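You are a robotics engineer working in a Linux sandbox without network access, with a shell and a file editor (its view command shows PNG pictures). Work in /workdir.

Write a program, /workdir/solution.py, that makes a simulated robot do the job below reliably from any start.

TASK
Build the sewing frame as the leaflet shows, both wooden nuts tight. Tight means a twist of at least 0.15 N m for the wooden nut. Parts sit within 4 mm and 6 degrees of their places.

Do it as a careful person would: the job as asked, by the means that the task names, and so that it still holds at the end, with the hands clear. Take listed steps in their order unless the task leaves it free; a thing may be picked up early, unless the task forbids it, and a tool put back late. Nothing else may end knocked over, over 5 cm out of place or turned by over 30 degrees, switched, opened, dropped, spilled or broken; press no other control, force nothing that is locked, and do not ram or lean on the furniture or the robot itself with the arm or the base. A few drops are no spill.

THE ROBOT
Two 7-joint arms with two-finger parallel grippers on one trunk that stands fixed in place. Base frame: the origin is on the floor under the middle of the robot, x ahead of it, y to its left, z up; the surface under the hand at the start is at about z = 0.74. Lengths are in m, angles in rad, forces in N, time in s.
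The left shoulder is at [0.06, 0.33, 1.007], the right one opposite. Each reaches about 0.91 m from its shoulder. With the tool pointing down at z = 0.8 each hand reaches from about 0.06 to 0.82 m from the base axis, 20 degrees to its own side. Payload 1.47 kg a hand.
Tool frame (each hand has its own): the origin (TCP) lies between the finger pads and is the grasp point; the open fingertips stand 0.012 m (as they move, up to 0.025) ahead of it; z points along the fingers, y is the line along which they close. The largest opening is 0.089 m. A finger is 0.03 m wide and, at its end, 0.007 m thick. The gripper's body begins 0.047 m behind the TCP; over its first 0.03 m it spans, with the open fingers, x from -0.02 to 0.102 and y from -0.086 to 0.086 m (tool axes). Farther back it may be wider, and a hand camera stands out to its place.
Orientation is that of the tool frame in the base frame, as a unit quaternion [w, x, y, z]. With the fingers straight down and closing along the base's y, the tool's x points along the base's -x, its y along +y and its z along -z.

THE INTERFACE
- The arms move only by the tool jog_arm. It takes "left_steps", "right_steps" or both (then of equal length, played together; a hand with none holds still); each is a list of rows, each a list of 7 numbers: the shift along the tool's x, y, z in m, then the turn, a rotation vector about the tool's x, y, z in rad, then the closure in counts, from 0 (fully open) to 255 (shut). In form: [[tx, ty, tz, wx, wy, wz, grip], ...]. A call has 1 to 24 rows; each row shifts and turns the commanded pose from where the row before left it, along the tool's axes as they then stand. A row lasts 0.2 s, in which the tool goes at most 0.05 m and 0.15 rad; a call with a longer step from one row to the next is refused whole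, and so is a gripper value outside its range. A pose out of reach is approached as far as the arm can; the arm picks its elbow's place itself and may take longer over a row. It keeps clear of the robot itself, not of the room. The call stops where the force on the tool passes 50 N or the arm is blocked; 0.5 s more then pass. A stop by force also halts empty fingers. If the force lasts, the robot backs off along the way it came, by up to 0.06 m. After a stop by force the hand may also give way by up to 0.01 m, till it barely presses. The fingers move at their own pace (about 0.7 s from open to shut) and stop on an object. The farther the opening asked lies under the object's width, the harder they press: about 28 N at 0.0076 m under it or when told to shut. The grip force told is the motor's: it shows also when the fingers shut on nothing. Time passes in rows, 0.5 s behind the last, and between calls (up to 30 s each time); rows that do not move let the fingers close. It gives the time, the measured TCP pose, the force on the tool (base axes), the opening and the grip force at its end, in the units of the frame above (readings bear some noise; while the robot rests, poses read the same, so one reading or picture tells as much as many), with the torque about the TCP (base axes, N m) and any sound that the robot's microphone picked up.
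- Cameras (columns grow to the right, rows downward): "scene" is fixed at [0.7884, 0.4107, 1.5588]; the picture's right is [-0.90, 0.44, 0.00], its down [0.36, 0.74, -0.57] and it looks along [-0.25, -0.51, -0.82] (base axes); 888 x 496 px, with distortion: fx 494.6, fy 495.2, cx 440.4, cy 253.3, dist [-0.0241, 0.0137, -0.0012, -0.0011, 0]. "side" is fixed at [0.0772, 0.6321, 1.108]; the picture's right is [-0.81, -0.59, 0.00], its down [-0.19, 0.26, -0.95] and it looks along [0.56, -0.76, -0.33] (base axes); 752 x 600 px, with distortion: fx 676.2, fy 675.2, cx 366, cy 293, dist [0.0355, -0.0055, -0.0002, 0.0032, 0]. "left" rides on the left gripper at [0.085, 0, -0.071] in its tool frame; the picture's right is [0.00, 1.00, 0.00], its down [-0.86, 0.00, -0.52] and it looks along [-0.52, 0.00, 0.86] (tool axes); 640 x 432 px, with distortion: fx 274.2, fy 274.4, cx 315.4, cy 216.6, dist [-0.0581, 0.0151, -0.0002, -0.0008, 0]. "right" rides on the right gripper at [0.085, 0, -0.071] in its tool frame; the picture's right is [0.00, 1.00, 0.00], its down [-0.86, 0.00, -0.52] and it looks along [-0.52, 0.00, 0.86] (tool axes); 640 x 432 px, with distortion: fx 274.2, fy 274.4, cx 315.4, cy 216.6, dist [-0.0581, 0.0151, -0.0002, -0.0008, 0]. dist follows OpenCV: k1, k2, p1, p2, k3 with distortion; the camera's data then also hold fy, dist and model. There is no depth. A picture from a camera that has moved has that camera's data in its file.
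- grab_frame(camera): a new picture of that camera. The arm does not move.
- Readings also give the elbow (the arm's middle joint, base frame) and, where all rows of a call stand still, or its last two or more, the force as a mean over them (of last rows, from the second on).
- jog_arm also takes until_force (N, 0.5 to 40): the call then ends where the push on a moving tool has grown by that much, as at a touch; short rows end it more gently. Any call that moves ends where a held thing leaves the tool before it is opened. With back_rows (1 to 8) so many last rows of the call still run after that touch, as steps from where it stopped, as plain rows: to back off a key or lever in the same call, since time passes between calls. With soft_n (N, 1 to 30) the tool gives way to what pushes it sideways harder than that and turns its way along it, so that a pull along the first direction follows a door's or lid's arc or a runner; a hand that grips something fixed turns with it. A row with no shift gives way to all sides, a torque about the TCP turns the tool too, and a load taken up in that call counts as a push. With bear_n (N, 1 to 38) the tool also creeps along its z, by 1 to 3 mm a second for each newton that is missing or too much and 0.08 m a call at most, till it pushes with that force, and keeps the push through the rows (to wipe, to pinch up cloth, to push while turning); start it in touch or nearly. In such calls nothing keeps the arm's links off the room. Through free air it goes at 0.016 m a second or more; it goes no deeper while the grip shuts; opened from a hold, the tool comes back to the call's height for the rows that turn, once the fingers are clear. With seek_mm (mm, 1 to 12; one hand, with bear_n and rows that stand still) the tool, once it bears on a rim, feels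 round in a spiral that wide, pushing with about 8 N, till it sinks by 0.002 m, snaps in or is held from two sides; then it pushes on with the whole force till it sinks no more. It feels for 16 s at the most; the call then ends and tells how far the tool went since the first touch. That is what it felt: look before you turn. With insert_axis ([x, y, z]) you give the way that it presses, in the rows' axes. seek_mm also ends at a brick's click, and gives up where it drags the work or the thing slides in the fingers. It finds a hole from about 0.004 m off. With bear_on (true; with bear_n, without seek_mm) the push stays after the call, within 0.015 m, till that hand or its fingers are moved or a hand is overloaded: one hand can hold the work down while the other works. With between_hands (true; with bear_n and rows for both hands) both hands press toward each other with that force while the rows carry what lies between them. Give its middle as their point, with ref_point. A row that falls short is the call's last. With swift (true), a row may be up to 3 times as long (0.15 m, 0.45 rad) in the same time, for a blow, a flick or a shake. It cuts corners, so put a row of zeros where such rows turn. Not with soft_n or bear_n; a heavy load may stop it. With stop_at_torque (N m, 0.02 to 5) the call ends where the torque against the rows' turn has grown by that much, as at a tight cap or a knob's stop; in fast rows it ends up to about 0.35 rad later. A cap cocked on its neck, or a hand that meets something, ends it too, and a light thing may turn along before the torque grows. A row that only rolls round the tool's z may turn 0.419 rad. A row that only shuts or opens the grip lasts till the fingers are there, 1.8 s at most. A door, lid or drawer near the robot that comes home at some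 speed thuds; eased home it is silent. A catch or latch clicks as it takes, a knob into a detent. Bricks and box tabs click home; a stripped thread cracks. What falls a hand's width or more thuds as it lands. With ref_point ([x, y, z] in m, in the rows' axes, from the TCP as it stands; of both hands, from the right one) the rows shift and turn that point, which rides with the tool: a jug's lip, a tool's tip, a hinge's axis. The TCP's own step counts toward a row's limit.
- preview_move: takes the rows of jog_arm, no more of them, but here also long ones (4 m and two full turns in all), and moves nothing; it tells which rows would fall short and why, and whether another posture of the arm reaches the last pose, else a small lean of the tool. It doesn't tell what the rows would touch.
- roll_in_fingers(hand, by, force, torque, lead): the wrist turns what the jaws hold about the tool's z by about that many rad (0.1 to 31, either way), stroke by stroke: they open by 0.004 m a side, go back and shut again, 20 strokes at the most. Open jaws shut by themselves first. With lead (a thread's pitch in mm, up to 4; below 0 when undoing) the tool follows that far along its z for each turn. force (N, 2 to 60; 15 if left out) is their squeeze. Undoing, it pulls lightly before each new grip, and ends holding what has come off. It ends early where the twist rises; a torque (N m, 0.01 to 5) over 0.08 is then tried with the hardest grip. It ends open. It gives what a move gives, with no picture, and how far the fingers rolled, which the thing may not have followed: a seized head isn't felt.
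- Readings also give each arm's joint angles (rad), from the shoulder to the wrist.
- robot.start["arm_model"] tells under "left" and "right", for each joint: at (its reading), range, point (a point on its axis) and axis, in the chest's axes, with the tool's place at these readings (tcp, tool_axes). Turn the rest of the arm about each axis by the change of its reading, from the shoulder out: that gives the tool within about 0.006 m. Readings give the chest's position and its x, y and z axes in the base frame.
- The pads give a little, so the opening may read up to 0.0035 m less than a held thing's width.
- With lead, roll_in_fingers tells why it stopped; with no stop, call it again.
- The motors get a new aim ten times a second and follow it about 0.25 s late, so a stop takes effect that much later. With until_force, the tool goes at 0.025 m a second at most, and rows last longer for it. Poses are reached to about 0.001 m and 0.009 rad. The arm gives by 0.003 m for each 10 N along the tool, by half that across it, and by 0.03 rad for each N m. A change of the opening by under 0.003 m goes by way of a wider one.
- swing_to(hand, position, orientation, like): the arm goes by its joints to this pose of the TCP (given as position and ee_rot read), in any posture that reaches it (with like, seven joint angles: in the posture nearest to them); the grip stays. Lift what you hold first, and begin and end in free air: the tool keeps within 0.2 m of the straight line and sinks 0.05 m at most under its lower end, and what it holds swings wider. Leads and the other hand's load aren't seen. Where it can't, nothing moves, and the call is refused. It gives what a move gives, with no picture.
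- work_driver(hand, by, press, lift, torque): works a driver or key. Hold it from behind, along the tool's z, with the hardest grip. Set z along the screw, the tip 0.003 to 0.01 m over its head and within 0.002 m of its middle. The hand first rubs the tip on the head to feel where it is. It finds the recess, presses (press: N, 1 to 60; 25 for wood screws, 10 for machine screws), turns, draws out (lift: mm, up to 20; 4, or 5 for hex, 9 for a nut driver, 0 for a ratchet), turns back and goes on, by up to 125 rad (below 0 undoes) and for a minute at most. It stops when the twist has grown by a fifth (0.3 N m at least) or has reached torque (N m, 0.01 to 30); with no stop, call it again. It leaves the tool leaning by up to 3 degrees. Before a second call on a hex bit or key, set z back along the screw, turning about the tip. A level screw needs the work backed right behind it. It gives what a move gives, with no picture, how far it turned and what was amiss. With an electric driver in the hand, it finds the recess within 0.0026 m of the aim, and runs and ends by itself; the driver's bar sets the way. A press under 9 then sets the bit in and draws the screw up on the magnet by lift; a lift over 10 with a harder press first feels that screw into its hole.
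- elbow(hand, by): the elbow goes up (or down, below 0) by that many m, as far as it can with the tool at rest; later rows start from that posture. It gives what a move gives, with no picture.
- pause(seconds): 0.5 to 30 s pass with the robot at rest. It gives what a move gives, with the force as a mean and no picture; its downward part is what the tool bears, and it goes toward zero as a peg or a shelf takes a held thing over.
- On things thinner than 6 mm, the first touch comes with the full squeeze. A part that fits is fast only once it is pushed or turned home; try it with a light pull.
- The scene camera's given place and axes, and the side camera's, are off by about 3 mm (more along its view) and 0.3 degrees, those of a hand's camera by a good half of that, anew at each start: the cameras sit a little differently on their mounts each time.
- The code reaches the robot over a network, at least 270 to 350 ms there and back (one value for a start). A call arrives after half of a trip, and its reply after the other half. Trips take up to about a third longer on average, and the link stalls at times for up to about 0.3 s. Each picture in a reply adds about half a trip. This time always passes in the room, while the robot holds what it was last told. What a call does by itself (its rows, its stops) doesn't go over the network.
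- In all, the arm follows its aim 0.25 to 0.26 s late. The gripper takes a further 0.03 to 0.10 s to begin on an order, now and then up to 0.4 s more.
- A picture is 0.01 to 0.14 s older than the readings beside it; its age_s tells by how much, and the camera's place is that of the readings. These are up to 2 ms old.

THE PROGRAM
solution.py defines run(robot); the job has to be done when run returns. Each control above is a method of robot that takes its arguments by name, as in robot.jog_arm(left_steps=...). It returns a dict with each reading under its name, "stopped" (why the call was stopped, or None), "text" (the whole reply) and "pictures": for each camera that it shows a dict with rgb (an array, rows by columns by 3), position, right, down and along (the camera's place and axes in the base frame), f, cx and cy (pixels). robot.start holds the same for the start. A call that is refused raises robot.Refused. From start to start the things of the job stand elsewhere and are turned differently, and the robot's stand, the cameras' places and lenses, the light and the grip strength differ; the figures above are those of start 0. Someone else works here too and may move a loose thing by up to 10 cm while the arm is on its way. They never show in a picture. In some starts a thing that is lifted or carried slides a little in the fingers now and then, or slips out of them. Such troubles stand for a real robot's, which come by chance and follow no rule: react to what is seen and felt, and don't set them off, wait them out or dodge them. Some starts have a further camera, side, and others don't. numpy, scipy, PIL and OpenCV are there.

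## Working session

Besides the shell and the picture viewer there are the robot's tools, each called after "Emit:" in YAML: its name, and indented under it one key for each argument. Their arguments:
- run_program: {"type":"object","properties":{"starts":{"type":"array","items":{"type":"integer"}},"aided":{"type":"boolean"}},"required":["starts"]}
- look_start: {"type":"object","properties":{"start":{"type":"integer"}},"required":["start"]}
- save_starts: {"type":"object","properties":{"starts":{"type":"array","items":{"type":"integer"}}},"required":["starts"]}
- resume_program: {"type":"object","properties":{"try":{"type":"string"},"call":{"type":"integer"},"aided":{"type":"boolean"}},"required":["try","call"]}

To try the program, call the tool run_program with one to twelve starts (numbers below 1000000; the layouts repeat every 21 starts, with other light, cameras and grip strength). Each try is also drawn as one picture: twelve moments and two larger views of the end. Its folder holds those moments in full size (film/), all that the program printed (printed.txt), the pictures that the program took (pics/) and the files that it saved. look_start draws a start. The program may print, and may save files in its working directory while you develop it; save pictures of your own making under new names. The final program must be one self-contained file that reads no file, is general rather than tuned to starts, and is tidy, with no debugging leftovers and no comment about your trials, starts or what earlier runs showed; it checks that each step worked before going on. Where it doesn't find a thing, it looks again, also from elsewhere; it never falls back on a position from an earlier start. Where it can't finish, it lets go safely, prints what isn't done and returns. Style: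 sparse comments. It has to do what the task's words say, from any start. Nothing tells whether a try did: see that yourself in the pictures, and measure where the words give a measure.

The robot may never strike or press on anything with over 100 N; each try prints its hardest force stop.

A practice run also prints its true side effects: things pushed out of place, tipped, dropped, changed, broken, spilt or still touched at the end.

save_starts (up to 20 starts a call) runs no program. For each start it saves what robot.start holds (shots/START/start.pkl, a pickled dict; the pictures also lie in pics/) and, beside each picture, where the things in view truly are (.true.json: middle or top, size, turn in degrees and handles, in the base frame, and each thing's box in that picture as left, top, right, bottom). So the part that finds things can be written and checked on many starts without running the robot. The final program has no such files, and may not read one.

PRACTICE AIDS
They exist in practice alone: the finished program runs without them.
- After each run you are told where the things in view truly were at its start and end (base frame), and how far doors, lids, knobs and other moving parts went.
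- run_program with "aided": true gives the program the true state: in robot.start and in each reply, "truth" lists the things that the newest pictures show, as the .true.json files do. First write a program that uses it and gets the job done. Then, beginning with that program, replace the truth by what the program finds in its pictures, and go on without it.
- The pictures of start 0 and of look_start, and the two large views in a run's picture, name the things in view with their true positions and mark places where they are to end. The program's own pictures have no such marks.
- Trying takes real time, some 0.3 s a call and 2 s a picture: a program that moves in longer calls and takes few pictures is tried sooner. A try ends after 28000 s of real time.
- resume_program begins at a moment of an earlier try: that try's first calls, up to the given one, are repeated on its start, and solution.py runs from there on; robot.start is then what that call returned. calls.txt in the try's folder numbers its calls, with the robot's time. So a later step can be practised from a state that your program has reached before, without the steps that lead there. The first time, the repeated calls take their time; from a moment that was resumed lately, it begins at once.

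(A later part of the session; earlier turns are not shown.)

```bash
cd /workdir && cat src/a_geom.py src/b_fit.py src/c_find.py
```

```text
"""Builds the sewing frame: gate strip, keys, uprights, crossbar, nuts, cord pegs.

The parts are found with the hand cameras by fitting their models to picture edges.
Grips and paths are searched in a collision model of the arms and the table.
"""
import itertools
from collections import namedtuple

import cv2
import numpy as np
from scipy import linalg, ndimage, optimize
from scipy.spatial.transform import Rotation

MM = 0.001
TABLE = 0.74
HANDS = ("left", "right")
X, Y, Z = np.eye(3)


# ---------------------------------------------------------------- poses

def unit(v):
    return v / (np.linalg.norm(v, axis=-1, keepdims=True) + 1e-12)


def rotation(vector):
    return Rotation.from_rotvec(vector).as_matrix()


def rotvec(matrix):
    return Rotation.from_matrix(matrix).as_rotvec()


def pose(position=(0, 0, 0), axes=None):
    T = np.eye(4)
    T[:3, 3] = position
    if axes is not None:
        T[:3, :3] = axes
    return T


def level(x, y, z, yaw=0.0):
    return pose((x, y, z), rotation(Z * yaw))


def inverse(T):
    return pose(-T[:3, :3].T @ T[:3, 3], T[:3, :3].T)


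def carry(T, points):
    return points @ T[:3, :3].T + T[:3, 3]


def shifted(T, shift):
    return pose(T[:3, 3] + shift, T[:3, :3])


def twisted(T, twist, pivot):
    turn = rotation(twist[3:])
    return pose(pivot + turn @ (T[:3, 3] - pivot) + twist[:3], turn @ T[:3, :3])


def yaw_of(T):
    return np.arctan2(T[1, 0], T[0, 0])


def lean_of(T):
    return np.arccos(np.clip(T[2, 2], -1, 1))


def wrap(angle, period=2 * np.pi):
    return (angle + period / 2) % period - period / 2


def tool_axes(yaw, lean=0.0, roll=0.0):
    """Fingers down, the camera toward yaw; lean swings the fingertips that way."""
    return rotation(Z * yaw) @ rotation(-Y * lean) @ rotation(X * roll) @ np.diag([1.0, -1, -1])


# ---------------------------------------------------------------- part models (mm)

FACETS = 20


def ring(radius, z, x=0.0, y=0.0, sides=FACETS):
    a = 2 * np.pi * np.arange(sides) / sides
    return np.c_[x + radius * np.cos(a), y + radius * np.sin(a), np.full(sides, z)] * MM


def oblong(length, width, z, x=0.0, y=0.0):
    signs = np.array([[1, 1], [-1, 1], [-1, -1], [1, -1]]) / 2
    return np.c_[signs * [length, width] + [x, y], np.full(4, z)] * MM


def box(length, width, low, high, x=0.0, y=0.0):
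    return oblong(length, width, low, x, y), oblong(length, width, high, x, y)


def lathe(*profile):
    return [(ring(*a), ring(*b)) for a, b in zip(profile, profile[1:]) if a[1] != b[1]]


class Shape:
    """Convex solids, each between two rings of corners, and the rims of holes in the top."""

    def __init__(self, solids, holes=(), spacing=2.0):
        self.solids = solids
        self.holes = holes
        self.corners = np.vstack([np.vstack(s) for s in solids])
        self.middle = (self.corners.min(0) + self.corners.max(0)) / 2
        self.size = np.ptp(self.corners, axis=0)
        self.planes = np.zeros((len(solids), FACETS + 2, 4))
        edges = []
        for k, (low, high) in enumerate(solids):
            sides = unit(np.cross(np.roll(low, -1, 0) - low, high - low))
            normals = np.vstack([sides, -Z, Z])
            offsets = np.einsum("ij,ij->i", normals, np.vstack([low, low[0], high[0]]))
            self.planes[k] = np.resize(np.c_[normals, offsets], (FACETS + 2, 4))
            for i, side in enumerate(sides):
                edges += [(low[i - 1], low[i], sides[i - 1], -Z, 0), (high[i - 1], high[i], sides[i - 1], Z, 1),
                          (low[i], high[i], sides[i - 1], side, int(len(low) < FACETS))]
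        edges += [(rim[i - 1], rim[i], Z, Z, 2) for rim in holes for i in range(len(rim))]
        rows = []
        for a, b, one, other, crease in edges:
            n = max(1, round(np.linalg.norm(b - a) / (spacing * MM)))
            rows += [np.r_[a + (b - a) * (i + 0.5) / n, unit(b - a), one, other, crease] for i in range(n)]
        self.edges = np.array(rows)


SOCKETS = [(-115, -22), (115, -22)]
KEY_SLOTS = [(-55, -10), (0, -10), (55, -10)]
GATE_SLOT = (0, -45)
PEG_HOLES = [(-55, 0), (0, 0), (55, 0)]
STUD_HOLES = [(-115, 0), (115, 0)]
KEY_STORE = [(0, -110), (0, -66), (0, -22)]

SHAPES = {
    "bed": Shape([box(280, 130, 0, 30)],
                 [oblong(161.5, 15.5, 30, *GATE_SLOT)] + [oblong(19.5, 19.5, 30, *p) for p in SOCKETS]
                 + [oblong(27.5, 6.5, 30, *p) for p in KEY_SLOTS], 5),
    "crossbar": Shape([box(274, 30, 0, 16)],
                      [ring(6.7, 16, *p, 12) for p in STUD_HOLES] + [ring(4.5, 16, *p, 12) for p in PEG_HOLES], 4),
    "peg block": Shape([box(52, 270, 0, 34)], [ring(5.2, 34, 0, y, 10) for y in (22, 66, 110)], 5),
    "upright block": Shape([box(60, 140, 0, 30)], [oblong(20, 20, 30, 0, y) for y in (-40, 40)], 5),
    "book": Shape([box(52, 74, 0, 18)], spacing=4),
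    "leaflet": Shape([(oblong(420, 2, 0, 0, -95), oblong(420, 2, 265, 0, 95))], spacing=8),
    "strip": Shape([box(160, 14, 0, 22)], spacing=3),
    "key": Shape([box(26, 5, 18, 38), box(8, 5, 0, 18, -9), box(8, 5, 0, 18, 9)], spacing=1),
    "nut": Shape([(ring(20, 0, sides=8), ring(20, 14, sides=8))], [ring(6.3, 14)], 1.5),
    "peg": Shape(lathe((2.6, 0), (4, 3), (4, 26), (8, 26), (8, 42), (5, 46)), spacing=1.5),
    "tenon": Shape([box(17.3, 17.3, 1, 22)] + lathe((13.7, 22), (13.7, 30)), spacing=1),
    "stud": Shape(lathe((5.3, 0), (5.3, 15), (4.6, 18)), spacing=1),
    "upright": Shape([box(17.5, 17.5, 0, 22)] + lathe((13.8, 22), (13.8, 30), (10.8, 35), (10.8, 130), (14.8, 136),
                                                      (14.8, 142), (5.3, 142), (5.3, 173), (4.6, 176))),
}


class Part:
    def __init__(self, kind, T, shape=None):
        self.kind = kind
        self.T = T
        self.shape = shape or SHAPES[kind]
        self.seat = None
        self.merit = 0.0

    @property
    def middle(self):
        return carry(self.T, self.shape.middle)

    def planes(self):
        normals = self.shape.planes[..., :3] @ self.T[:3, :3].T
        return normals, self.shape.planes[..., 3] + normals @ self.T[:3, 3]

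    def distance(self, points):
        """Distance of points from the surface (a lower bound near corners), below 0 inside."""
        normals, offsets = self.planes()
        return (points @ normals.reshape(-1, 3).T - offsets.ravel()).reshape(
            *points.shape[:-1], *offsets.shape).max(-1).min(-1)

    def hides(self, eye, points, grow):
        normals, offsets = self.planes()
        room = offsets + grow - normals @ eye
        pace = ((points - eye) @ normals.reshape(-1, 3).T).reshape(-1, *offsets.shape)
        t = room / np.where(np.abs(pace) < 1e-12, 1e-12, pace)
        enter = np.where(pace < 0, t, 0).max(-1)
        leave = np.where(pace >= 0, t, 1).min(-1)
        return (enter < np.minimum(leave, 1)).any(-1)


def fingertip(gap):
    """How far the fingertips stand ahead of the TCP."""
    return np.sqrt(0.055 ** 2 - (gap / 2 - 0.009) ** 2) - 0.030


def finger_shape(gap):
    tip, half = fingertip(gap) / MM, gap / 2 / MM
    solids = [box(50, 110, -100, -44)]
    for s in (-1, 1):
        solids += [box(31, 4, tip - 38, tip, 0, s * (half + 2)),
                   (oblong(20, 12, tip - 38, 0, s * (half + 6)), oblong(18, 7, tip - 4, 0, s * (half + 3.5))),
                   (oblong(30, 40 + half / 2, tip - 72, 0, s * (20 + half * 0.75)),
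                    oblong(30, 20, tip - 38, 0, s * (half + 11)))]
    return Shape(solids, spacing=100)


# ---------------------------------------------------------------- pictures and edge fitting

# Against the table's grey: ranges of log(R/G), log(G/B), redness beyond yellowness, and log brightness.
BEECH = (0.09, 0.32), (0.2, 0.9), (-0.05, 0.14), (-0.6, 9)
RED = (0.28, 9), (0.1, 9), (0.22, 9), (-1.4, 9)
IVORY = (0.0, 0.13), (0.11, 0.32), (-0.06, 0.04), (-0.2, 9)
COLOURS = {"bed": BEECH, "crossbar": BEECH, "peg block": BEECH, "upright block": BEECH, "strip": RED, "nut": RED,
           "peg": IVORY, "book": IVORY,
           "upright": ((0.28, 0.65), (0.35, 1.6), (-0.1, 0.24), (-1.8, -0.25)),
           "key": ((0.08, 0.5), (0.4, 9), (-9, -0.06), (-1.5, 9))}


class View:
    """A picture with its camera. Hand cameras share a mount correction that calibrate() learns."""

    def __init__(self, picture, mount, fingers=None):
        self.rgb = picture["rgb"].astype(np.float32)
        axes = Rotation.from_matrix(np.c_[picture["right"], picture["down"], picture["along"]]).as_matrix()
        self.given = pose(picture["position"], axes)
        self.focal = np.array([picture["f"], picture.get("fy", picture["f"])])
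        self.centre = np.array([picture["cx"], picture["cy"]])
        self.lens = np.asarray(picture.get("dist", np.zeros(5)), float)
        self.mount = mount
        self.fingers = fingers
        r, g, b = cv2.split(cv2.GaussianBlur(self.rgb, (0, 0), 0.7))
        self.features = cv2.merge([0.3 * r + 0.5 * g + 0.2 * b, 1.3 * (r - b), 1.3 * (r - 2 * g + b)])
        self.tones = np.log(cv2.merge([(r + 8) / (g + 8), (g + 8) / (b + 8), g + 8]))
        self.tones -= self.table_tone().astype(np.float32)

    def table_tone(self):
        x, y = np.mgrid[0.2:0.9:0.005, -0.4:0.4:0.005]
        pixels = self.project(np.stack([x, y, np.full_like(x, TABLE)], -1))
        tones = self.sample(self.tones, pixels)[self.inside(pixels)]
        tones = tones[(tones[:, 0] < 0.23) & (tones[:, 1] < 0.22) & (tones[:, 2] > 4.1)]
        if len(tones) < 40:
            return np.array([0.08, 0.07, 4.9])
        grey = np.percentile(tones, 40, axis=0)
        for width in (0.06, 0.04):
            away = np.linalg.norm(tones[:, :2] - grey[:2], axis=1)
            grey = np.median(tones[away <= max(width, away.min())], axis=0)
        return grey

    def match(self, kind, points):
        """How well the picture's colour at the points fits a kind of part, from 0 to 1."""
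        red, yellow, light = np.moveaxis(self.sample(self.tones, self.project(points)), -1, 0)
        fits = 1.0
        for value, soft, (low, high) in zip((red, yellow, red - 0.35 * yellow, light), (0.05, 0.06, 0.06, 0.3),
                                            COLOURS[kind]):
            fits = fits * np.clip(1 + np.minimum(value - low, high - value) / soft, 0, 1)
        return fits

    @property
    def T(self):
        return self.given @ self.mount

    @property
    def eye(self):
        return self.T[:3, 3]

    def project(self, points):
        T = self.T
        local = (points - T[:3, 3]) @ T[:3, :3]
        flat = np.clip(local[..., :2] / np.maximum(local[..., 2:], 1e-3), -2.5, 2.5)
        x, y = flat[..., 0], flat[..., 1]
        k1, k2, p1, p2, k3 = self.lens
        rr = x * x + y * y
        gain = 1 + rr * (k1 + rr * (k2 + rr * k3))
        bent = np.stack([x * gain + 2 * p1 * x * y + p2 * (rr + 2 * x * x),
                         y * gain + p1 * (rr + 2 * y * y) + 2 * p2 * x * y], -1)
        return np.where(local[..., 2:] > 0.01, bent * self.focal + self.centre, -1e3)

    def inside(self, pixels, border=3):
        size = np.array(self.rgb.shape[1::-1])
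        return ((pixels > border) & (pixels < size - 1 - border)).all(-1)

    def sample(self, image, pixels):
        flat = pixels.reshape(-1, pixels.shape[-2], 2).astype(np.float32)
        values = cv2.remap(image, flat, None, cv2.INTER_LINEAR, borderMode=cv2.BORDER_REPLICATE)
        return values.reshape(pixels.shape[:-1] + image.shape[2:])

    def sees(self, points, covers, grow=1.5 * MM):
        seen = self.inside(self.project(points))
        for cover in [*covers, *([self.fingers] if self.fingers else [])]:
            if seen.any() and self.near_rays(cover, points[seen]):
                seen[seen] = ~cover.hides(self.eye, points[seen], grow)
        return seen

    def near_rays(self, part, points):
        rays, to = points - self.eye, part.middle - self.eye
        t = np.clip(rays @ to / (rays * rays).sum(1), 0, 1)
        return np.linalg.norm(rays * t[:, None] - to, axis=1).min() < np.linalg.norm(part.shape.size) / 2 + 3 * MM


class Edges:
    """The edges of a part that a view should show, and the picture's contrast across them."""
    STEP = 0.5

    def __init__(self, view, part, covers, reach):
        self.view, self.part = view, part
        table, R = part.shape.edges, part.T[:3, :3]
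        points = carry(part.T, table[:, :3])
        sight = unit(view.eye - points)
        one, other = (((table[:, k:k + 3] @ R.T) * sight).sum(1) for k in (6, 9))
        outline = (one > 0) != (other > 0)
        sliver = (table[:, 11] < -0.9) & (one < 0.15) & (other < 0)
        keep = (outline & ~sliver) | ((table[:, 12] > 0) & (other > 0.1) & (one > np.where(table[:, 11] > 0.9, 0, 0.1)))
        keep[keep] = ~part.hides(view.eye, points[keep], -0.15 * MM)
        keep[keep] = view.sees(points[keep], [c for c in covers if c is not part])
        self.outline, self.rim = outline[keep], table[keep, 12] == 2
        points, along = points[keep], table[keep, 3:6] @ R.T
        self.pixels = view.project(points)
        tangent = view.project(points + along * MM) - self.pixels
        spacing = np.linalg.norm(tangent, axis=1)
        tangent = unit(tangent)
        self.normal = tangent[:, ::-1] * [1, -1]
        self.weight = np.where(self.outline, 1.0, np.where(self.rim, 0.7, 0.4)) * np.minimum(spacing, 1)
        self.offsets = np.arange(-reach, reach + 0.1, self.STEP)
        self.points = points
        if not len(points):
            self.contrast = np.zeros((0, len(self.offsets)))
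            return
        line = np.arange(-reach - 1, reach + 1.1, self.STEP)
        grid = self.pixels[:, None] + line[:, None] * self.normal[:, None]
        left, centre, right = (view.sample(view.features, grid + k * tangent[:, None]) for k in (-1.2, 0, 1.2))
        profile = (left + centre + right) / 3
        across = np.linalg.norm(profile[:, 4:] - profile[:, :-4], axis=-1)
        astray = np.linalg.norm(left - right, axis=-1)[:, 2:-2] / 1.2
        scale = np.maximum(profile[..., 0].max(1, keepdims=True), 60)
        self.contrast = np.maximum(across - 0.5 * astray, 0) / scale

    def slopes(self, moves, pivot):
        """Pixels across each edge for a unit of each twist."""
        flows = moves[:, None, :3] + np.cross(moves[:, None, 3:], self.points - pivot)
        return (((self.view.project(self.points + 1e-4 * flows) - self.pixels) * self.normal).sum(-1) / 1e-4).T

    def nearest(self, sigma):
        """Offset to the likeliest picture edge, and how much it is worth."""
        c = self.contrast
        peak = np.zeros_like(c, bool)
        peak[:, 1:-1] = (c[:, 1:-1] >= c[:, :-2]) & (c[:, 1:-1] > c[:, 2:])
        merit = peak * c * np.exp(-0.5 * (self.offsets / sigma) ** 2)
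        rows, best = np.arange(len(c)), np.clip(merit.argmax(1), 1, len(self.offsets) - 2)
        a, b, d = (c[rows, best + k] for k in (-1, 0, 1))
        offset = self.offsets[best] + self.STEP * np.clip(0.5 * (a - d) / (a - 2 * b + d - 1e-9), -1, 1)
        return offset, peak[rows, best] * b * b / (b * b + 0.04 ** 2)


def moves(shifts=(), turns=()):
    """Twists that a fit may use: (direction, likely error) pairs of shifts and of turns."""
    return np.array([np.r_[d * s, 0, 0, 0] for d, s in shifts] + [np.r_[0, 0, 0, d * s] for d, s in turns])


def on_table(shift, turn=0.0):
    return moves([(X, shift), (Y, shift)], [(Z, turn)] if turn else [])


def askew(part, lift):
    x, y = part.T[:3, :2].T
    return np.vstack([moves([(Z, lift)], [(y, 0.1), (x, 0.06)]), on_table(1.5 * MM, 0.01)])


def snap(part, views, covers, freedom, pivot):
    """Tries all poses within the first three twists and takes the one with most edge contrast."""
    freedom = freedom[:3]
    probes = [Edges(v, part, covers, 1) for v in views]
    reaches = [np.abs(e.slopes(freedom, pivot)).max(0, initial=0) for e in probes]
    steps = np.clip(np.ceil(np.max(reaches, 0) / 1.2), 1, 14 if len(freedom) > 2 else 40).astype(int)
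    grid = np.array(list(itertools.product(*[np.linspace(-1, 1, 2 * n + 1) for n in steps])), np.float32)
    score = np.zeros(len(grid))
    for view, reach in zip(views, reaches):
        e = Edges(view, part, covers, int(min(reach.sum() + 2, 70)))
        pick = slice(None, None, 1 + len(e.points) // 250)
        if len(e.points):
            merit = ndimage.maximum_filter1d(e.contrast[pick] / (e.contrast[pick] + 0.1), 3)
            merit = (merit - merit.mean(1, keepdims=True)) * e.weight[pick, None] * pick.step
            at = (e.slopes(freedom, pivot)[pick].astype(np.float32) @ grid.T - e.offsets[0]) / e.STEP
            at = np.clip(np.rint(at).astype(np.int32), 0, merit.shape[1] - 1)
            score += np.take_along_axis(merit, at, 1).sum(0)
    score -= 0.04 * max(score.max(), 1) * (grid ** 2).sum(1)
    part.T = twisted(part.T, grid[score.argmax()] @ freedom, pivot)


def fit(part, views, covers, freedom, pivot=None):
    """Moves a part onto its picture edges. Returns the share of them that was met, in the worst direction."""
    pivot = part.middle if pivot is None else pivot
    snap(part, views, covers, freedom, pivot)
    total, prior = np.zeros(len(freedom)), 4 * np.eye(len(freedom))
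    for sigma in (2.5, 1.8, 1.3, 1.0, 1.0):
        A, b, met, due = prior, -prior @ total, prior, prior
        for view in views:
            e = Edges(view, part, covers, 5)
            offset, worth = e.nearest(1.5 * sigma)
            weight = e.weight * worth / (1 + (offset / (0.7 * sigma)) ** 2) ** 2
            J = e.slopes(freedom, pivot)
            A, b = A + J.T @ (J * weight[:, None]), b + J.T @ (weight * offset)
            telling = J.T * e.weight * (e.outline | e.rim)
            met, due = met + telling * worth * (np.abs(offset) < 1.5) @ J, due + telling @ J
        step = np.linalg.solve(A, b)
        total += step
        part.T = twisted(part.T, step @ freedom, pivot)
    return linalg.eigvalsh(met, due)[0]


def calibrate(parts, views, covers):
    """Fits level parts and the mounts of the cameras that saw them, all at once."""
    mounts = list({id(v.mount): v.mount for v in views}.values())
    errors = np.array([2 * MM, 2 * MM, 4 * MM] + [0.004] * 3)
    freedom = on_table(0.02, 0.1)
    size = 6 * len(mounts) + 3 * len(parts)
    for sigma in (3.0, 2.5, 2.0, 1.5, 1.2, 1.0, 1.0):
        A, b = np.eye(size) * 4, np.zeros(size)
        for m, mount in enumerate(mounts):
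            b[6 * m:6 * m + 6] = -4 * np.r_[mount[:3, 3], rotvec(mount[:3, :3])] / errors
        for view, (k, part) in itertools.product(views, enumerate(parts)):
            e = Edges(view, part, covers, 7)
            offset, worth = e.nearest(1.5 * sigma)
            weight = e.weight * worth / (1 + (offset / (0.7 * sigma)) ** 2) ** 2
            axes = view.T[:3, :3].T
            m = next(i for i, mount in enumerate(mounts) if mount is view.mount)
            J = np.zeros((len(offset), size))
            J[:, 6 * m:6 * m + 6] = -e.slopes(moves(zip(axes, errors[:3]), zip(axes, errors[3:])), view.eye)
            J[:, 6 * len(mounts) + 3 * k:][:, :3] = e.slopes(freedom, part.middle)
            A, b = A + J.T @ (J * weight[:, None]), b + J.T @ (weight * offset)
        step = np.linalg.solve(A, b)
        for m, mount in enumerate(mounts):
            change = step[6 * m:6 * m + 6] * errors
            mount[:] = mount @ pose(change[:3], rotation(change[3:]))
        for k, part in enumerate(parts):
            part.T = twisted(part.T, step[6 * len(mounts) + 3 * k:][:3] @ freedom, part.middle)


# ---------------------------------------------------------------- finding parts

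LIKELY, SURE = 0.36, 0.55
ROUND = ("nut", "upright", "peg")
LYING = {"peg": Y * 1.45, "upright": Y * np.pi / 2, "key": X * np.pi / 2, "strip": X * np.pi / 2,
         "crossbar": X * np.pi / 2}


def resting(kind, lying, floor):
    """The part's pose on a surface, with its middle over the origin."""
    shape = SHAPES[kind]
    R = rotation(LYING[kind] if lying else np.zeros(3))
    return pose(np.r_[-(R @ shape.middle)[:2], floor - (shape.corners @ R[2]).min()], R)


def colour_spots(kind, rest, views, area, count):
    """Poses over an area where the pictures show the part's colour, with other colours around it."""
    part, pitch = Part(kind, rest), 3 * MM
    x, y = np.mgrid[area[0, 0]:area[1, 0]:pitch, area[0, 1]:area[1, 1]:pitch]
    corners = carry(rest, part.shape.corners)
    heights = corners[:, 2].min() + np.ptp(corners[:, 2]) * np.array([0.35, 0.65, 0.87])
    maps = []
    for z in heights:
        points = np.stack([x, y, np.full_like(x, z)], -1)
        seen = [v.inside(v.project(points)) for v in views]
        for view, mask in zip(views, seen):
            if view.fingers:
                coarse = view.fingers.hides(view.eye, points[::4, ::4].reshape(-1, 3), 0).reshape(x[::4, ::4].shape)
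                mask &= ~np.kron(coarse, np.ones((4, 4), bool))[:len(x), :x.shape[1]]
        maps.append(np.float32(sum(v.match(kind, points) * s for v, s in zip(views, seen)) / (sum(seen) + 0.4)))
    radius = np.linalg.norm(corners[:, :2], axis=1).max()
    period = 2 * np.pi if lean_of(rest) > 1 else np.pi * (kind not in ROUND)
    yaws = np.arange(0, period + 1e-9, min(0.4, 0.008 / radius))
    reach = int(radius / pitch) + 4
    u, v = np.mgrid[-reach:reach + 1, -reach:reach + 1] * pitch
    sections = [np.float32(part.distance(np.stack([u, v, np.full_like(u, z)], -1)) < pitch / 3) for z in heights]
    kernels = []
    for inside in sections:
        around = cv2.dilate(inside, np.ones((7, 7))) - cv2.dilate(inside, np.ones((3, 3)))
        kernels.append((inside / max(inside.sum(), 1) - 0.6 * around / max(around.sum(), 1)) / len(heights))
    best, turn = np.full(x.shape, -1.0), np.zeros(x.shape)
    for yaw in yaws:
        warp = cv2.getRotationMatrix2D((reach, reach), np.degrees(yaw), 1)
        score = sum(cv2.filter2D(m, -1, cv2.warpAffine(k, warp, k.shape), borderType=cv2.BORDER_CONSTANT)
                    for m, k in zip(maps, kernels))
        best, turn = np.maximum(best, score), np.where(score > best, yaw, turn)
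    peaks = np.argwhere((best == ndimage.maximum_filter(best, 7)) & (best > 0.12))
    peaks = sorted(map(tuple, peaks), key=lambda at: -best[at])
    return [level(x[at], y[at], 0, turn[at]) @ rest for at in peaks[:count]]


def core_points(part):
    return carry(part.T, np.vstack([0.7 * (a[::max(1, len(a) // 4)] * (1 - t) + b[::max(1, len(a) // 4)] * t)
                                    + 0.3 * (a.mean(0) * (1 - t) + b.mean(0) * t)
                                    for a, b in part.shape.solids for t in (0.3, 0.6, 0.85)]))


def likeness(part, views, covers):
    """How well the views bear the part out (0 to 1), and in about how many views it shows."""
    tally, shown, points = np.zeros((3, 2)), 0.0, core_points(part)
    for view in views:
        e = Edges(view, part, covers, 3)
        offset, worth = e.nearest(1.5)
        hits = np.c_[e.weight * worth * (np.abs(offset) < 1.3), e.weight]
        tally[:2] += hits[e.outline].sum(0), hits[e.rim].sum(0)
        seen = view.sees(points, [c for c in covers if c is not part])
        if seen.any() and part.kind in COLOURS:
            tally[2] += view.match(part.kind, points[seen]).sum(), seen.sum()
        shown += seen.mean()
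    outline = tally[0, 0] / max(tally[0, 1], 8)
    holes, colour = (tally[1:, 0] + 1e-6) / (tally[1:, 1] + 1e-6)
    return outline * (0.6 + 0.4 * holes) * (0.4 + 0.6 * colour), shown


def settle(part, views, covers, shift):
    """Fits a part that rests on something."""
    turn = min(0.45, 2 * shift / part.shape.size.max() + 0.02)
    standing = lean_of(part.T) < 0.5
    fit(part, views, covers, on_table(shift, 0 if standing and part.kind == "peg" else turn))
    if not standing and len(views) > 1:
        across = unit(np.cross(part.T[:3, part.shape.size.argmax()], Z))
        for _ in range(2):
            fit(part, views, covers, moves([(Z, shift), (across, shift)], [(across, 2 * turn)]))
            fit(part, views, covers, on_table(shift / 2, turn / 2))
    elif part.kind == "peg" and len(views) > 1 and any(c.distance(part.middle) < 0.012 for c in covers if c is not part):
        fit(part, views, covers, moves([(X, 0.005), (Y, 0.005), (Z, 0.01)], [(X, 0.06), (Y, 0.06)]))


def overlaps(part, others):
    points = core_points(part)
    return any((other.distance(points) < -MM).mean() > 0.6 or other.distance(part.middle) < -2 * MM for other in others)


def find(kind, count, views, known, area, rests):
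    """Up to count further parts of a kind, the likeliest first. rests holds (lying, floor) pairs."""
    found = []
    for lying, floor in rests:
        spots = colour_spots(kind, resting(kind, lying, floor), views, area, 25)
        fresh = (T for T in spots if not overlaps(Part(kind, T), known + [p for p in found if p.merit > SURE]))
        for T in itertools.islice(fresh, 3 * count + 3):
            twins = [Part(kind, T)]
            if kind in ("bed", "peg block") or (lying and kind in ("peg", "upright", "key")):
                twins.append(Part(kind, twisted(T, np.r_[0, 0, 0, Z * np.pi], twins[0].middle)))
            for twin in twins:
                settle(twin, views, known, 7 * MM + 0.08 * twin.shape.size[2] * (not lying))
                merit, shown = likeness(twin, views, known)
                twin.merit = merit * min(1, 0.55 + 0.25 * shown)
            ranked, found = sorted(found + twins, key=lambda part: -part.merit), []
            for part in ranked:
                if part.merit > LIKELY and not overlaps(part, known + found):
                    found.append(part)
            if len(found) >= count and found[count - 1].merit > SURE:
                return found[:count]
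    return found[:count]


def find_leaflet(views, known, bed):
    """The leaflet stands behind the work and faces the robot."""
    candidates = []
    for dx, dy in itertools.product((0.21, 0.26, 0.31), (-0.12, -0.06, 0, 0.06, 0.12)):
        part = Part("leaflet", level(bed.middle[0] + dx, bed.middle[1] + dy, TABLE, -np.pi / 2))
        for shift in (0.035, 0.008):
            fit(part, views, known, on_table(shift, 2 * shift))
        part.merit = likeness(part, views, known)[0]
        candidates.append(part)
    return max(candidates, key=lambda part: part.merit)
```

```bash
cd /workdir && cat src/d_arm.py src/e_grip.py src/f_hand.py
```

```text
# ---------------------------------------------------------------- arms, free room and paths

def way_poses(ways):
    """A way point is x, y, z, the tool's tilt about x and y, and the yaw toward its camera."""
    ways = np.reshape(ways, (-1, 6))
    T = np.tile(np.eye(4), (len(ways), 1, 1))
    T[:, :3, :3] = rotation(ways[:, 3:] * [1, 1, 0]) @ rotation(ways[:, 3:] * Z) @ np.diag([1.0, -1, -1])
    T[:, :3, 3] = ways[:, :3]
    return T


def hand_balls(gap):
    tip, half = fingertip(gap) / MM, gap / 2 / MM
    balls = [(90, 0, -78, 20), (62, 0, -100, 17), (-47, 0, -97, 27), (0, 0, -120, 47), (0, 0, -175, 48)]
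    for s in (-1, 1):
        balls += [(x, s * (half + 3.5 + z / 12), tip - z, 4 + z / 20) for x in (-11, 0, 11) for z in (4, 14, 26)]
        balls += [(0, s * (half + 7), tip - 42, 16), (0, s * (half + 24), tip - 60, 18), (0, s * 22, -80, 33)]
    return np.array(balls) * MM


def part_balls(part, T):
    size = part.shape.size
    long = size.argmax()
    radius = np.linalg.norm(np.delete(size, long)) / 2
    span = max(size[long] / 2 - radius / 2, 0)
    along = np.linspace(-span, span, 2 + int(1.2 * span / radius))
    centres = carry(T, part.shape.middle + along[:, None] * np.eye(3)[long])
    return np.c_[centres, np.full(len(along), radius)]


def block_of(part):
    if part.kind == "leaflet":
        return part.T @ pose((0, 0.04, 0.105), rotation(X * 0.945)), np.array([0.22, 0.175, 0.06])
    return part.T @ pose(part.shape.middle), part.shape.size / 2


def block_between(low, high):
    return pose(np.add(low, high) / 2), np.subtract(high, low) / 2


def clearance(centres, radii, blocks):
    """Free room between each set of balls and each block."""
    points = np.ascontiguousarray(centres.reshape(-1, 3).T, np.float32)
    room = np.empty((len(centres), len(blocks)))
    for k, (T, half) in enumerate(blocks):
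        back = inverse(T).astype(np.float32)
        out = np.maximum(np.abs(back[:3, :3] @ points + back[:3, 3:]) - half[:, None].astype(np.float32), 0)
        room[:, k] = (np.sqrt((out * out).sum(0)).reshape(len(centres), -1) - radii).min(1)
    return room


class Arm:
    """Kinematics of an arm that keeps its elbow up, and the search for its paths."""
    LINKS = np.array([(1, 3, 0.0, 75), (1, 3, 0.25, 80), (1, 3, 0.5, 75), (1, 3, 1.0, 90), (3, 5, 0.3, 80),
                      (3, 5, 0.55, 70), (3, 5, 0.8, 60), (3, 5, 1.0, 65), (5, 6, 0.7, 60)])

    def __init__(self, name, start):
        model = start["arm_model"][name]
        chest = pose(start["chest position"], np.array(start["chest axes"]).T)
        self.rest, self.limits = np.array(model["at"]), np.array(model["range"])
        self.pivots = carry(chest, np.array(model["point"]))
        self.axes = unit(np.array(model["axis"]) @ chest[:3, :3].T)
        self.tool = chest @ pose(model["tcp"], np.array(model["tool_axes"]).T)
        self.shoulder = self.pivots[1]
        self.span = np.linalg.norm(self.pivots[[1, 5]] - self.pivots[3], axis=1).sum()

    def chain(self, q):
        R, shift, pivots, axes = np.tile(np.eye(3), (len(q), 1, 1)), 0, [], []
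        for i in range(7):
            pivots.append(R @ self.pivots[i] + shift)
            axes.append(R @ self.axes[i])
            R = R @ rotation((q[:, i] - self.rest[i])[:, None] * self.axes[i])
            shift = pivots[-1] - R @ self.pivots[i]
        return R @ self.tool[:3, 3] + shift, R @ self.tool[:3, :3], np.stack(pivots, 1), np.stack(axes, 1)

    def bearing(self, points):
        return np.arctan2(points[..., 1] - self.shoulder[1], points[..., 0] - self.shoulder[0])

    def ways(self, poses):
        z, x = poses[:, :3, 2], poses[:, :3, 0]
        tilt = unit(np.cross(z, Z)) * np.arccos(np.clip(-z[:, 2:], -1, 1))
        x = Rotation.from_rotvec(-tilt).apply(x)
        bearing = self.bearing(poses[:, :3, 3] - 0.2 * z)
        return np.c_[poses[:, :3, 3], tilt[:, :2], bearing + wrap(np.arctan2(x[:, 1], x[:, 0]) - bearing)]

    def joints(self, poses):
        bearing = self.bearing(poses[:, :3, 3] - 0.2 * poses[:, :3, 2])
        q = np.tile([0, 0.1, 0, 1.6, 0, 1.2, 0], (len(poses), 1))
        q[:, 0], q[:, 6] = bearing * self.axes[0, 2], self.ways(poses)[:, 5] - bearing
        q[:, 6] *= -self.axes[6] @ self.tool[:3, 2]
        miss, busy = np.ones(len(q)), np.arange(len(q))
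        for _ in range(14):
            tcp, R, pivots, axes = self.chain(q[busy])
            error = np.c_[poses[busy, :3, 3] - tcp, 0.3 * rotvec(poses[busy, :3, :3] @ R.transpose(0, 2, 1))]
            miss[busy] = np.linalg.norm(error, axis=1)
            J = np.concatenate([np.cross(axes, tcp[:, None] - pivots), 0.3 * axes], 2)
            J[:, 2] = 0
            step = (J @ np.linalg.solve(J.transpose(0, 2, 1) @ J + 1e-4 * np.eye(6), error[..., None]))[..., 0]
            q[busy] += step / np.maximum(1, 2 * np.abs(step).max(1, keepdims=True))
            busy = busy[miss[busy] > 2 * MM]
            if not len(busy):
                break
        return q, miss

    def link_balls(self, pivots):
        a, b = self.LINKS[:, :2].astype(int).T
        return pivots[:, a] + (pivots[:, b] - pivots[:, a]) * self.LINKS[:, 2:3], self.LINKS[:, 3] * MM

    def blocks(self, q, T, gap):
        """The arm and its hand as obstacles for the other arm."""
        centres, radii = self.link_balls(self.chain(q[None])[2])
        pieces = [block_between((-0.075, -0.06, -0.23), (0.11, 0.06, -0.05)),
                  block_between((-0.02, -gap / 2 - 0.045, -0.07), (0.02, gap / 2 + 0.045, 0.026))]
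        return ([block_between(c - 0.85 * r, c + 0.85 * r) for c, r in zip(centres[0], radii)]
                + [(T @ piece, half) for piece, half in pieces])

    def judge(self, poses, balls, blocks):
        """For each pose the joints' strain (100 or more where it can't be held) and the room to each block."""
        q, miss = self.joints(poses)
        pivots = self.chain(q)[2]
        wrist = pivots[:, 5] - self.shoulder
        reach, out = np.linalg.norm(wrist, axis=1), np.linalg.norm(wrist[:, :2], axis=1)
        slack = np.minimum(q - self.limits[:, 0], self.limits[:, 1] - q).min(1)
        used = np.stack([(reach - self.span + 0.05) / 0.044, (0.24 - reach) / 0.07, (0.16 - out) / 0.09,
                         (0.35 - slack) / 0.27, (np.abs(q[:, 6]) - 1.5) / 1.1, (0.55 - q[:, 5]) / 0.35,
                         (np.abs(q[:, 4]) - 0.9) / 0.6])
        excess = np.maximum(used.max(0) - 1, 0) + np.maximum(miss / (3 * MM) - 1, 0) / 10
        strain = (np.clip(used, 0, 1) ** 2).sum(0) + 100 * (excess > 0) + 100 * excess
        centres, radii = self.link_balls(pivots)
        hand = (poses[:, :3, :3] @ balls[:, :3].T).transpose(0, 2, 1) + poses[:, None, :3, 3]
        return strain, clearance(np.concatenate([hand, centres], 1), np.r_[balls[:, 3], radii], blocks)

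    def trace(self, paths, count):
        """Evenly spaced way points along each path of corners."""
        legs = np.diff(paths, axis=1)
        marks = np.cumsum(np.linalg.norm(legs * [1, 1, 1, 0.25, 0.25, 0.12], axis=-1) + 1e-6, 1)
        ways = [[np.interp(np.linspace(0, m[-1], count), np.r_[0, m], column) for column in path.T]
                for path, m in zip(paths, marks)]
        return np.transpose(ways, (0, 2, 1)), marks[:, -1]

    def price(self, paths, count, balls, blocks):
        ways, length = self.trace(paths, count)
        strain, room = self.judge(way_poses(ways), balls, blocks)
        strain, room = strain.reshape(-1, count), room.min(1).reshape(-1, count)
        gone = np.linspace(0, 1, count) * length[:, None]
        need = np.minimum(np.minimum(room[:, :1] + 0.2 * gone, room[:, -1:] + 0.2 * gone[:, ::-1]) - 1.5 * MM, 0.014)
        strain = np.where(gone < 0.08, np.minimum(strain, np.where(strain[:, :1] >= 100, 1, np.inf)), strain)
        faults = (room < need) * (1 + 30 * (need - room)) + (strain >= 100) * strain / 100
        discomfort = 6 * np.exp(-np.maximum(room, 0) / 0.018) + 0.7 * np.minimum(strain, 2)
        return length * (1 + discomfort.mean(1)) + 10 * faults.any(1) + 20 * faults.mean(1), ways, room

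    def path(self, start, goal, balls, blocks, random):
        """Poses, one for each row, from start to goal; None where no free path is found."""
        a, b = self.ways(np.array([start, goal]))
        top = max(a[2], b[2])
        paths = [[a, a + (b - a) * t + np.r_[0, 0, up * (top - a[2]) + h, 0, 0, 0],
                  b + (a - b) * t + np.r_[0, 0, up * (top - b[2]) + h, 0, 0, 0], b]
                 for t, up, h in [(0.3, 0, 0)] + [(t, 1, h) for t in (0, 0.2) for h in (0, 0.04, 0.09, 0.15, 0.22)]]
        paths, spread = np.array(paths), np.array([0.08, 0.08, 0.06, 0.25, 0.25, 0.3])
        count = 12 + int(np.linalg.norm(b[:3] - a[:3]) / 0.025) + int(abs(b[5] - a[5]) / 0.2)
        for attempt in range(12):
            prices = self.price(paths, count, balls, blocks)[0]
            best = paths[np.argsort(prices)[:5]]
            price, ways, room = self.price(best[:1], 4 * count, balls, blocks)
            length = self.trace(best[:1], 2)[1][0]
            if price[0] < 10 and (attempt > 2 or price[0] < 1.7 * length + 0.25):
                return self.rows(ways[0], room[0])
            count += 6 * (prices.min() < 10 <= price[0])
            paths = np.repeat(best, 8, 0)
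            noise = random.normal(size=(40, 2, 6)) + random.normal(size=(40, 1, 6))
            paths[:, 1:3] += noise * spread * random.choice([0.15, 0.4, 1.0], (40, 1, 1))
            paths[::8] = best
        return None

    @staticmethod
    def rows(ways, room):
        steps = np.diff(ways, axis=0)
        turn = np.linalg.norm(steps[:, 3:5], axis=1) + np.abs(steps[:, 5])
        shift = np.linalg.norm(steps[:, :3], axis=1)
        effort = np.maximum(np.maximum(shift / 0.04, turn / 0.13), (shift + 0.1 * turn) / np.maximum(room[1:], 0.015))
        marks = np.r_[0, np.cumsum(effort + 1e-6)]
        ends = np.linspace(0, marks[-1], int(marks[-1]) + 2)[1:]
        return way_poses(np.transpose([np.interp(ends, marks, column) for column in ways.T]))


# ---------------------------------------------------------------- choosing grips

RISE = 0.05
SLIDE = 0.012
LEANS = np.radians([0, 10, -10, 20, -20, 30, -30, 40, -40, 50, -50, 60, -60, 70, -70])
PAD_SPOTS = sorted(itertools.product(range(-10, 11, 2), range(2, 20)), key=lambda s: 0.5 * abs(s[0]) - s[1])
AROUND = np.arange(24) * np.pi / 12

# count: how many; base, seats: what it goes on and where (mm); depth: how far it goes in; turns: its like turns;
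# pinch, floor: height of the grip and the fingertips' lowest; sides: (camera's yaw, width, cost); lean: the most.
Recipe = namedtuple("Recipe", "base seats depth turns pinch floor sides lean")
RECIPES = {
    "strip": Recipe("bed", [(*GATE_SLOT, 18)], 12, AROUND[::12], 18, 13.5, [(a, 14, 0) for a in AROUND[::12]], 0.6),
    "key": Recipe("bed", [(*p, 14) for p in KEY_SLOTS], 16, AROUND[::12], 30, 20,
                  [(a, 5, 0) for a in AROUND[::12]] + [(a, 26, 0.5) for a in AROUND[6::12]], 1.1),
    "upright": Recipe("bed", [(*p, 8) for p in SOCKETS], 22, AROUND[::6], 160, 144, [(a, 11, 0) for a in AROUND], 0.6),
    "crossbar": Recipe("bed", [(0, -22, 150)], 36, AROUND[::12], 9, 2, [(a, 30, 0) for a in AROUND[::12]], 0.6),
    "nut": Recipe("crossbar", [(*p, 16) for p in STUD_HOLES], 18, AROUND, 8, 2.5,
                  [(a + np.pi / 8, 39, 0) for a in AROUND[::3]], 0.0),
    "peg": Recipe("crossbar", [(*p, -10) for p in PEG_HOLES], 26, AROUND, 35, 28.5, [(a, 16, 0) for a in AROUND], 1.1),
}
Grip = namedtuple("Grip", "T width lean cost")
Plan = namedtuple("Plan", "cost hand part grip seat")


def opening(width):
    return width + 0.014


def grips(part):
    """Tool poses, in the part's frame, that pinch it with the fingertips clear of what it stands in."""
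    recipe, up = RECIPES[part.kind], part.T[2, :3]
    sides, lying = recipe.sides, up[2] < 0.5
    if lying and part.kind in ("peg", "upright"):
        sides = [(np.arctan2(up[1], up[0]) + a, *sides[0][1:]) for a in (0, np.pi)]
    ground = (part.shape.corners @ up).min() + 1.5 * MM
    spots = np.array([(x, 0, z) for x, z in PAD_SPOTS]) * MM
    for (yaw, width, cost), lean in itertools.product(sides, LEANS if lying else LEANS[:9]):
        R = tool_axes(yaw, lean)
        if abs(R[:, 1] @ up) > 0.3 or R[:, 2] @ up > -0.5:
            continue
        tips = Z * recipe.pinch * MM + spots @ R.T
        corners = tips + np.array([-15 * MM, 15 * MM])[:, None, None] * R[:, 0]
        clear = (corners[..., 2].min(0) >= recipe.floor * MM) & ((corners @ up).min(0) >= ground)
        if clear.any():
            T = pose(tips[clear.argmax()] - fingertip(width * MM) * R[:, 2], R)
            yield Grip(T, width * MM, abs(lean), cost + (lean / 0.5) ** 2 + (1 + R[:, 2] @ up) * lying * 4)


def stance_cost(arm, poses, gap, blocks, rise=RISE):
    """Cost of going straight down to each pose from above; 100 or more where that can't be done."""
    stack = np.array([poses] * 3)
    stack[:, :, 2, 3] += np.array([0, rise / 2, rise])[:, None]
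    strain, room = arm.judge(stack.reshape(-1, 4, 4), hand_balls(gap), blocks)
    strain, room = strain.reshape(3, -1).max(0), room.reshape(3, len(poses), -1).min(0)
    tops = np.array([T[2, 3] + np.abs(T[2, :3]) @ half for T, half in blocks])
    beside = tops > (poses[:, 2, 3] + fingertip(gap) * poses[:, 2, 2] - 0.015 * np.abs(poses[:, 2, 0]))[:, None]
    crowding = (4 * np.exp(-np.maximum(room, 0) / 0.009) * beside).sum(1)
    return strain + crowding + 100 * (room < np.where(beside, 2 * MM, 0.5 * MM)).any(1)


def plan_move(hand, part, seats, blocks, lean):
    """The best way for one hand to take a part to each of the seats (None where there is none)."""
    options = [g for g in grips(part) if g.lean <= lean + 1e-6]
    costs = np.array([g.cost for g in options])
    for width in {g.width for g in options}:
        alike = np.array([g.width == width for g in options])
        poses = np.array([part.T @ g.T for g in options])[alike]
        costs[alike] += stance_cost(hand.arm, poses, opening(width), blocks)
    turns = [level(0, 0, 0, a) for a in RECIPES[part.kind].turns]
    plans = []
    for seat in seats:
        best, tried = None, set()
        for k in np.argsort(costs):
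            grip = options[k]
            if costs[k] >= (best.cost if best else 50):
                break
            sort = grip.width, round(grip.T[2, 0], 2), round(yaw_of(grip.T) / AROUND[1] + 0.1) % (24 // len(turns))
            if sort in tried:
                continue
            tried.add(sort)
            likes = [seat @ turn for turn in turns]
            poses = np.array([like @ grip.T for like in likes])
            swing = np.abs(hand.arm.ways(poses)[:, 5] - hand.arm.ways((part.T @ grip.T)[None])[0, 5])
            total = costs[k] + stance_cost(hand.arm, poses, opening(grip.width), blocks) + 0.1 * swing
            total += np.linalg.norm(seat[:3, 3] - part.T[:3, 3])
            if total.min() < (best.cost if best else 50):
                best = Plan(total.min(), hand, part, grip, likes[total.argmin()])
        plans.append(best)
    return plans


# ---------------------------------------------------------------- driving a hand

class Trouble(Exception):
    """A step went wrong; the job looks again and retries."""


class Hand:
    FULL_GAP = 0.089

    def __init__(self, robot, name):
        self.robot, self.name = robot, name
        self.side = 1 if name == "left" else -1
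        self.arm = Arm(name, robot.start)
        self.home = pose((0.33, self.side * 0.32, 1.11), tool_axes(0))
        self.mount = np.eye(4)
        self.closure, self.load, self.held, self.width = 0, None, None, 0
        self.read(robot.start)
        self.aim = self.T
        self.first_view = self.view(robot.start)
        self.camera = inverse(self.T) @ self.first_view.given
        self.blocks_at_home = self.arm.blocks(self.arm.joints(self.home[None])[0][0], self.home, self.FULL_GAP)

    def read(self, reply):
        w, x, y, z = reply[f"{self.name}_ee_rot"]
        self.T = pose(reply[f"{self.name}_position"], Rotation.from_quat([x, y, z, w]).as_matrix())
        self.gap = reply[f"{self.name}_gripper_width"]
        self.force = np.array(reply[f"{self.name}_force"])
        self.moment = np.array(reply[f"{self.name}_moment"])
        self.joints = np.array(reply[f"{self.name}_joint angles"])
        self.stopped, self.text = reply.get("stopped"), reply.get("text", "")
        if self.load:
            self.load.T = self.T @ self.held

    def send(self, control, **arguments):
        try:
            self.read(getattr(self.robot, control)(**arguments))
        except self.robot.Refused as refusal:
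            raise Trouble(f"{control} was refused ({refusal})") from None

    def view(self, reply):
        return View(reply["pictures"][self.name], self.mount, self.fingers())

    def picture(self):
        view = self.view(self.robot.grab_frame(camera=self.name))
        self.T = view.given @ inverse(self.camera)
        if self.load:
            self.load.T = self.T @ self.held
        return view

    def follow(self, poses, **options):
        """Plays one row for each pose. False if the hand was stopped on the way."""
        for first in range(0, len(poses), 24):
            rows, start = [], self.aim
            for T in poses[first:first + 24]:
                step, self.aim = inverse(self.aim) @ T, T
                rows.append([*step[:3, 3].tolist(), *rotvec(step[:3, :3]).tolist(), self.closure])
            self.send("jog_arm", **{f"{self.name}_steps": rows}, **options)
            self.reckon(unit(self.aim[:3, 3] - start[:3, 3]) * ("until_force" in options))
            if self.load and self.gap < self.width - 3 * MM:
                raise Trouble(f"the {self.load.kind} slipped out")
            if self.stopped:
                return False
        return True

    def reckon(self, line):
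        """Rows add to the commanded pose, which a stop leaves somewhere on the line of the rows."""
        if self.stopped:
            self.aim = shifted(self.aim, line * (line @ (self.T[:3, 3] - self.aim[:3, 3])))
        error = np.r_[self.T[:3, 3] - self.aim[:3, 3], 0.15 * rotvec(self.T[:3, :3] @ self.aim[:3, :3].T)]
        if np.linalg.norm(error) > 5 * MM + 0.3 * MM * np.linalg.norm(self.force):
            self.aim = self.T

    def glide(self, *goals, pace=0.02, **options):
        poses = [self.aim]
        for goal in goals:
            a = poses[-1]
            twist = np.r_[goal[:3, 3] - a[:3, 3], rotvec(goal[:3, :3] @ a[:3, :3].T)]
            n = 1 + int(max(np.linalg.norm(twist[:3]) / pace, np.linalg.norm(twist[3:]) / 0.12))
            poses += [twisted(a, twist * (k + 1) / n, a[:3, 3]) for k in range(n)]
        return self.follow(poses[1:], **options)

    def want_gap(self, gap):
        self.closure = int(round(255 * np.clip(1 - gap / self.FULL_GAP, 0, 1)))

    def set_gap(self, gap):
        self.want_gap(gap)
        self.follow([self.aim])

    def swing(self, T):
        """Goes by the joints, into the posture that the paths are planned for."""
        x, y, z, w = Rotation.from_matrix(T[:3, :3]).as_quat().tolist()
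        like = self.arm.joints(T[None])[0][0].tolist()
        self.send("swing_to", hand=self.name, position=T[:3, 3].tolist(), orientation=[w, x, y, z], like=like)
        self.aim = T
        self.reckon(np.zeros(3))

    def roll(self, by, torque):
        """Turns a nut along its thread. True once the twist has reached that torque."""
        self.send("roll_in_fingers", hand=self.name, by=by, torque=torque, lead=np.copysign(2.0, by).item())
        self.aim = self.T
        self.want_gap(self.gap)
        if self.gap < 0.03:
            raise Trouble("the fingers lost the nut")
        return "rose to the torque" in self.text

    def lower(self, depth, force, pace=0.0015):
        """Straight down until the push has grown by that force. True at a touch."""
        return not self.glide(shifted(self.aim, -Z * depth), pace=pace, until_force=force)

    def press(self):
        """Bears down gently and gives way to the sides, so that a chamfer can guide the load."""
        self.follow([self.aim] * 8, bear_n=8, soft_n=1, insert_axis=(-self.aim[2, :3]).tolist())
        self.aim = self.T

    def rise(self, height):
        self.glide(shifted(self.aim, Z * height), pace=0.012)

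    def hold(self, part, held):
        self.load, self.held, self.width = part, held, self.gap
        part.T = self.T @ held

    def release(self):
        self.load = None
        self.set_gap(opening(self.gap))

    def fingers(self):
        return Part("fingers", self.T, finger_shape(self.gap))

    def balls(self):
        if not self.load:
            return hand_balls(max(self.gap, self.FULL_GAP * (1 - self.closure / 255)))
        slid = self.held @ level(0, 0, -SLIDE)
        return np.vstack([hand_balls(self.gap), part_balls(self.load, self.held), part_balls(self.load, slid)])

    def blocks(self):
        """The room that the arm takes, and with a load also the room that it needs to lower it."""
        blocks = self.arm.blocks(self.joints, self.T, self.gap)
        return blocks + [(shifted(T, -Z * 0.06), half) for T, half in blocks[-3:] if self.load]

    @property
    def parked(self):
        return np.linalg.norm(self.T[:3, 3] - self.home[:3, 3]) < 0.02
```

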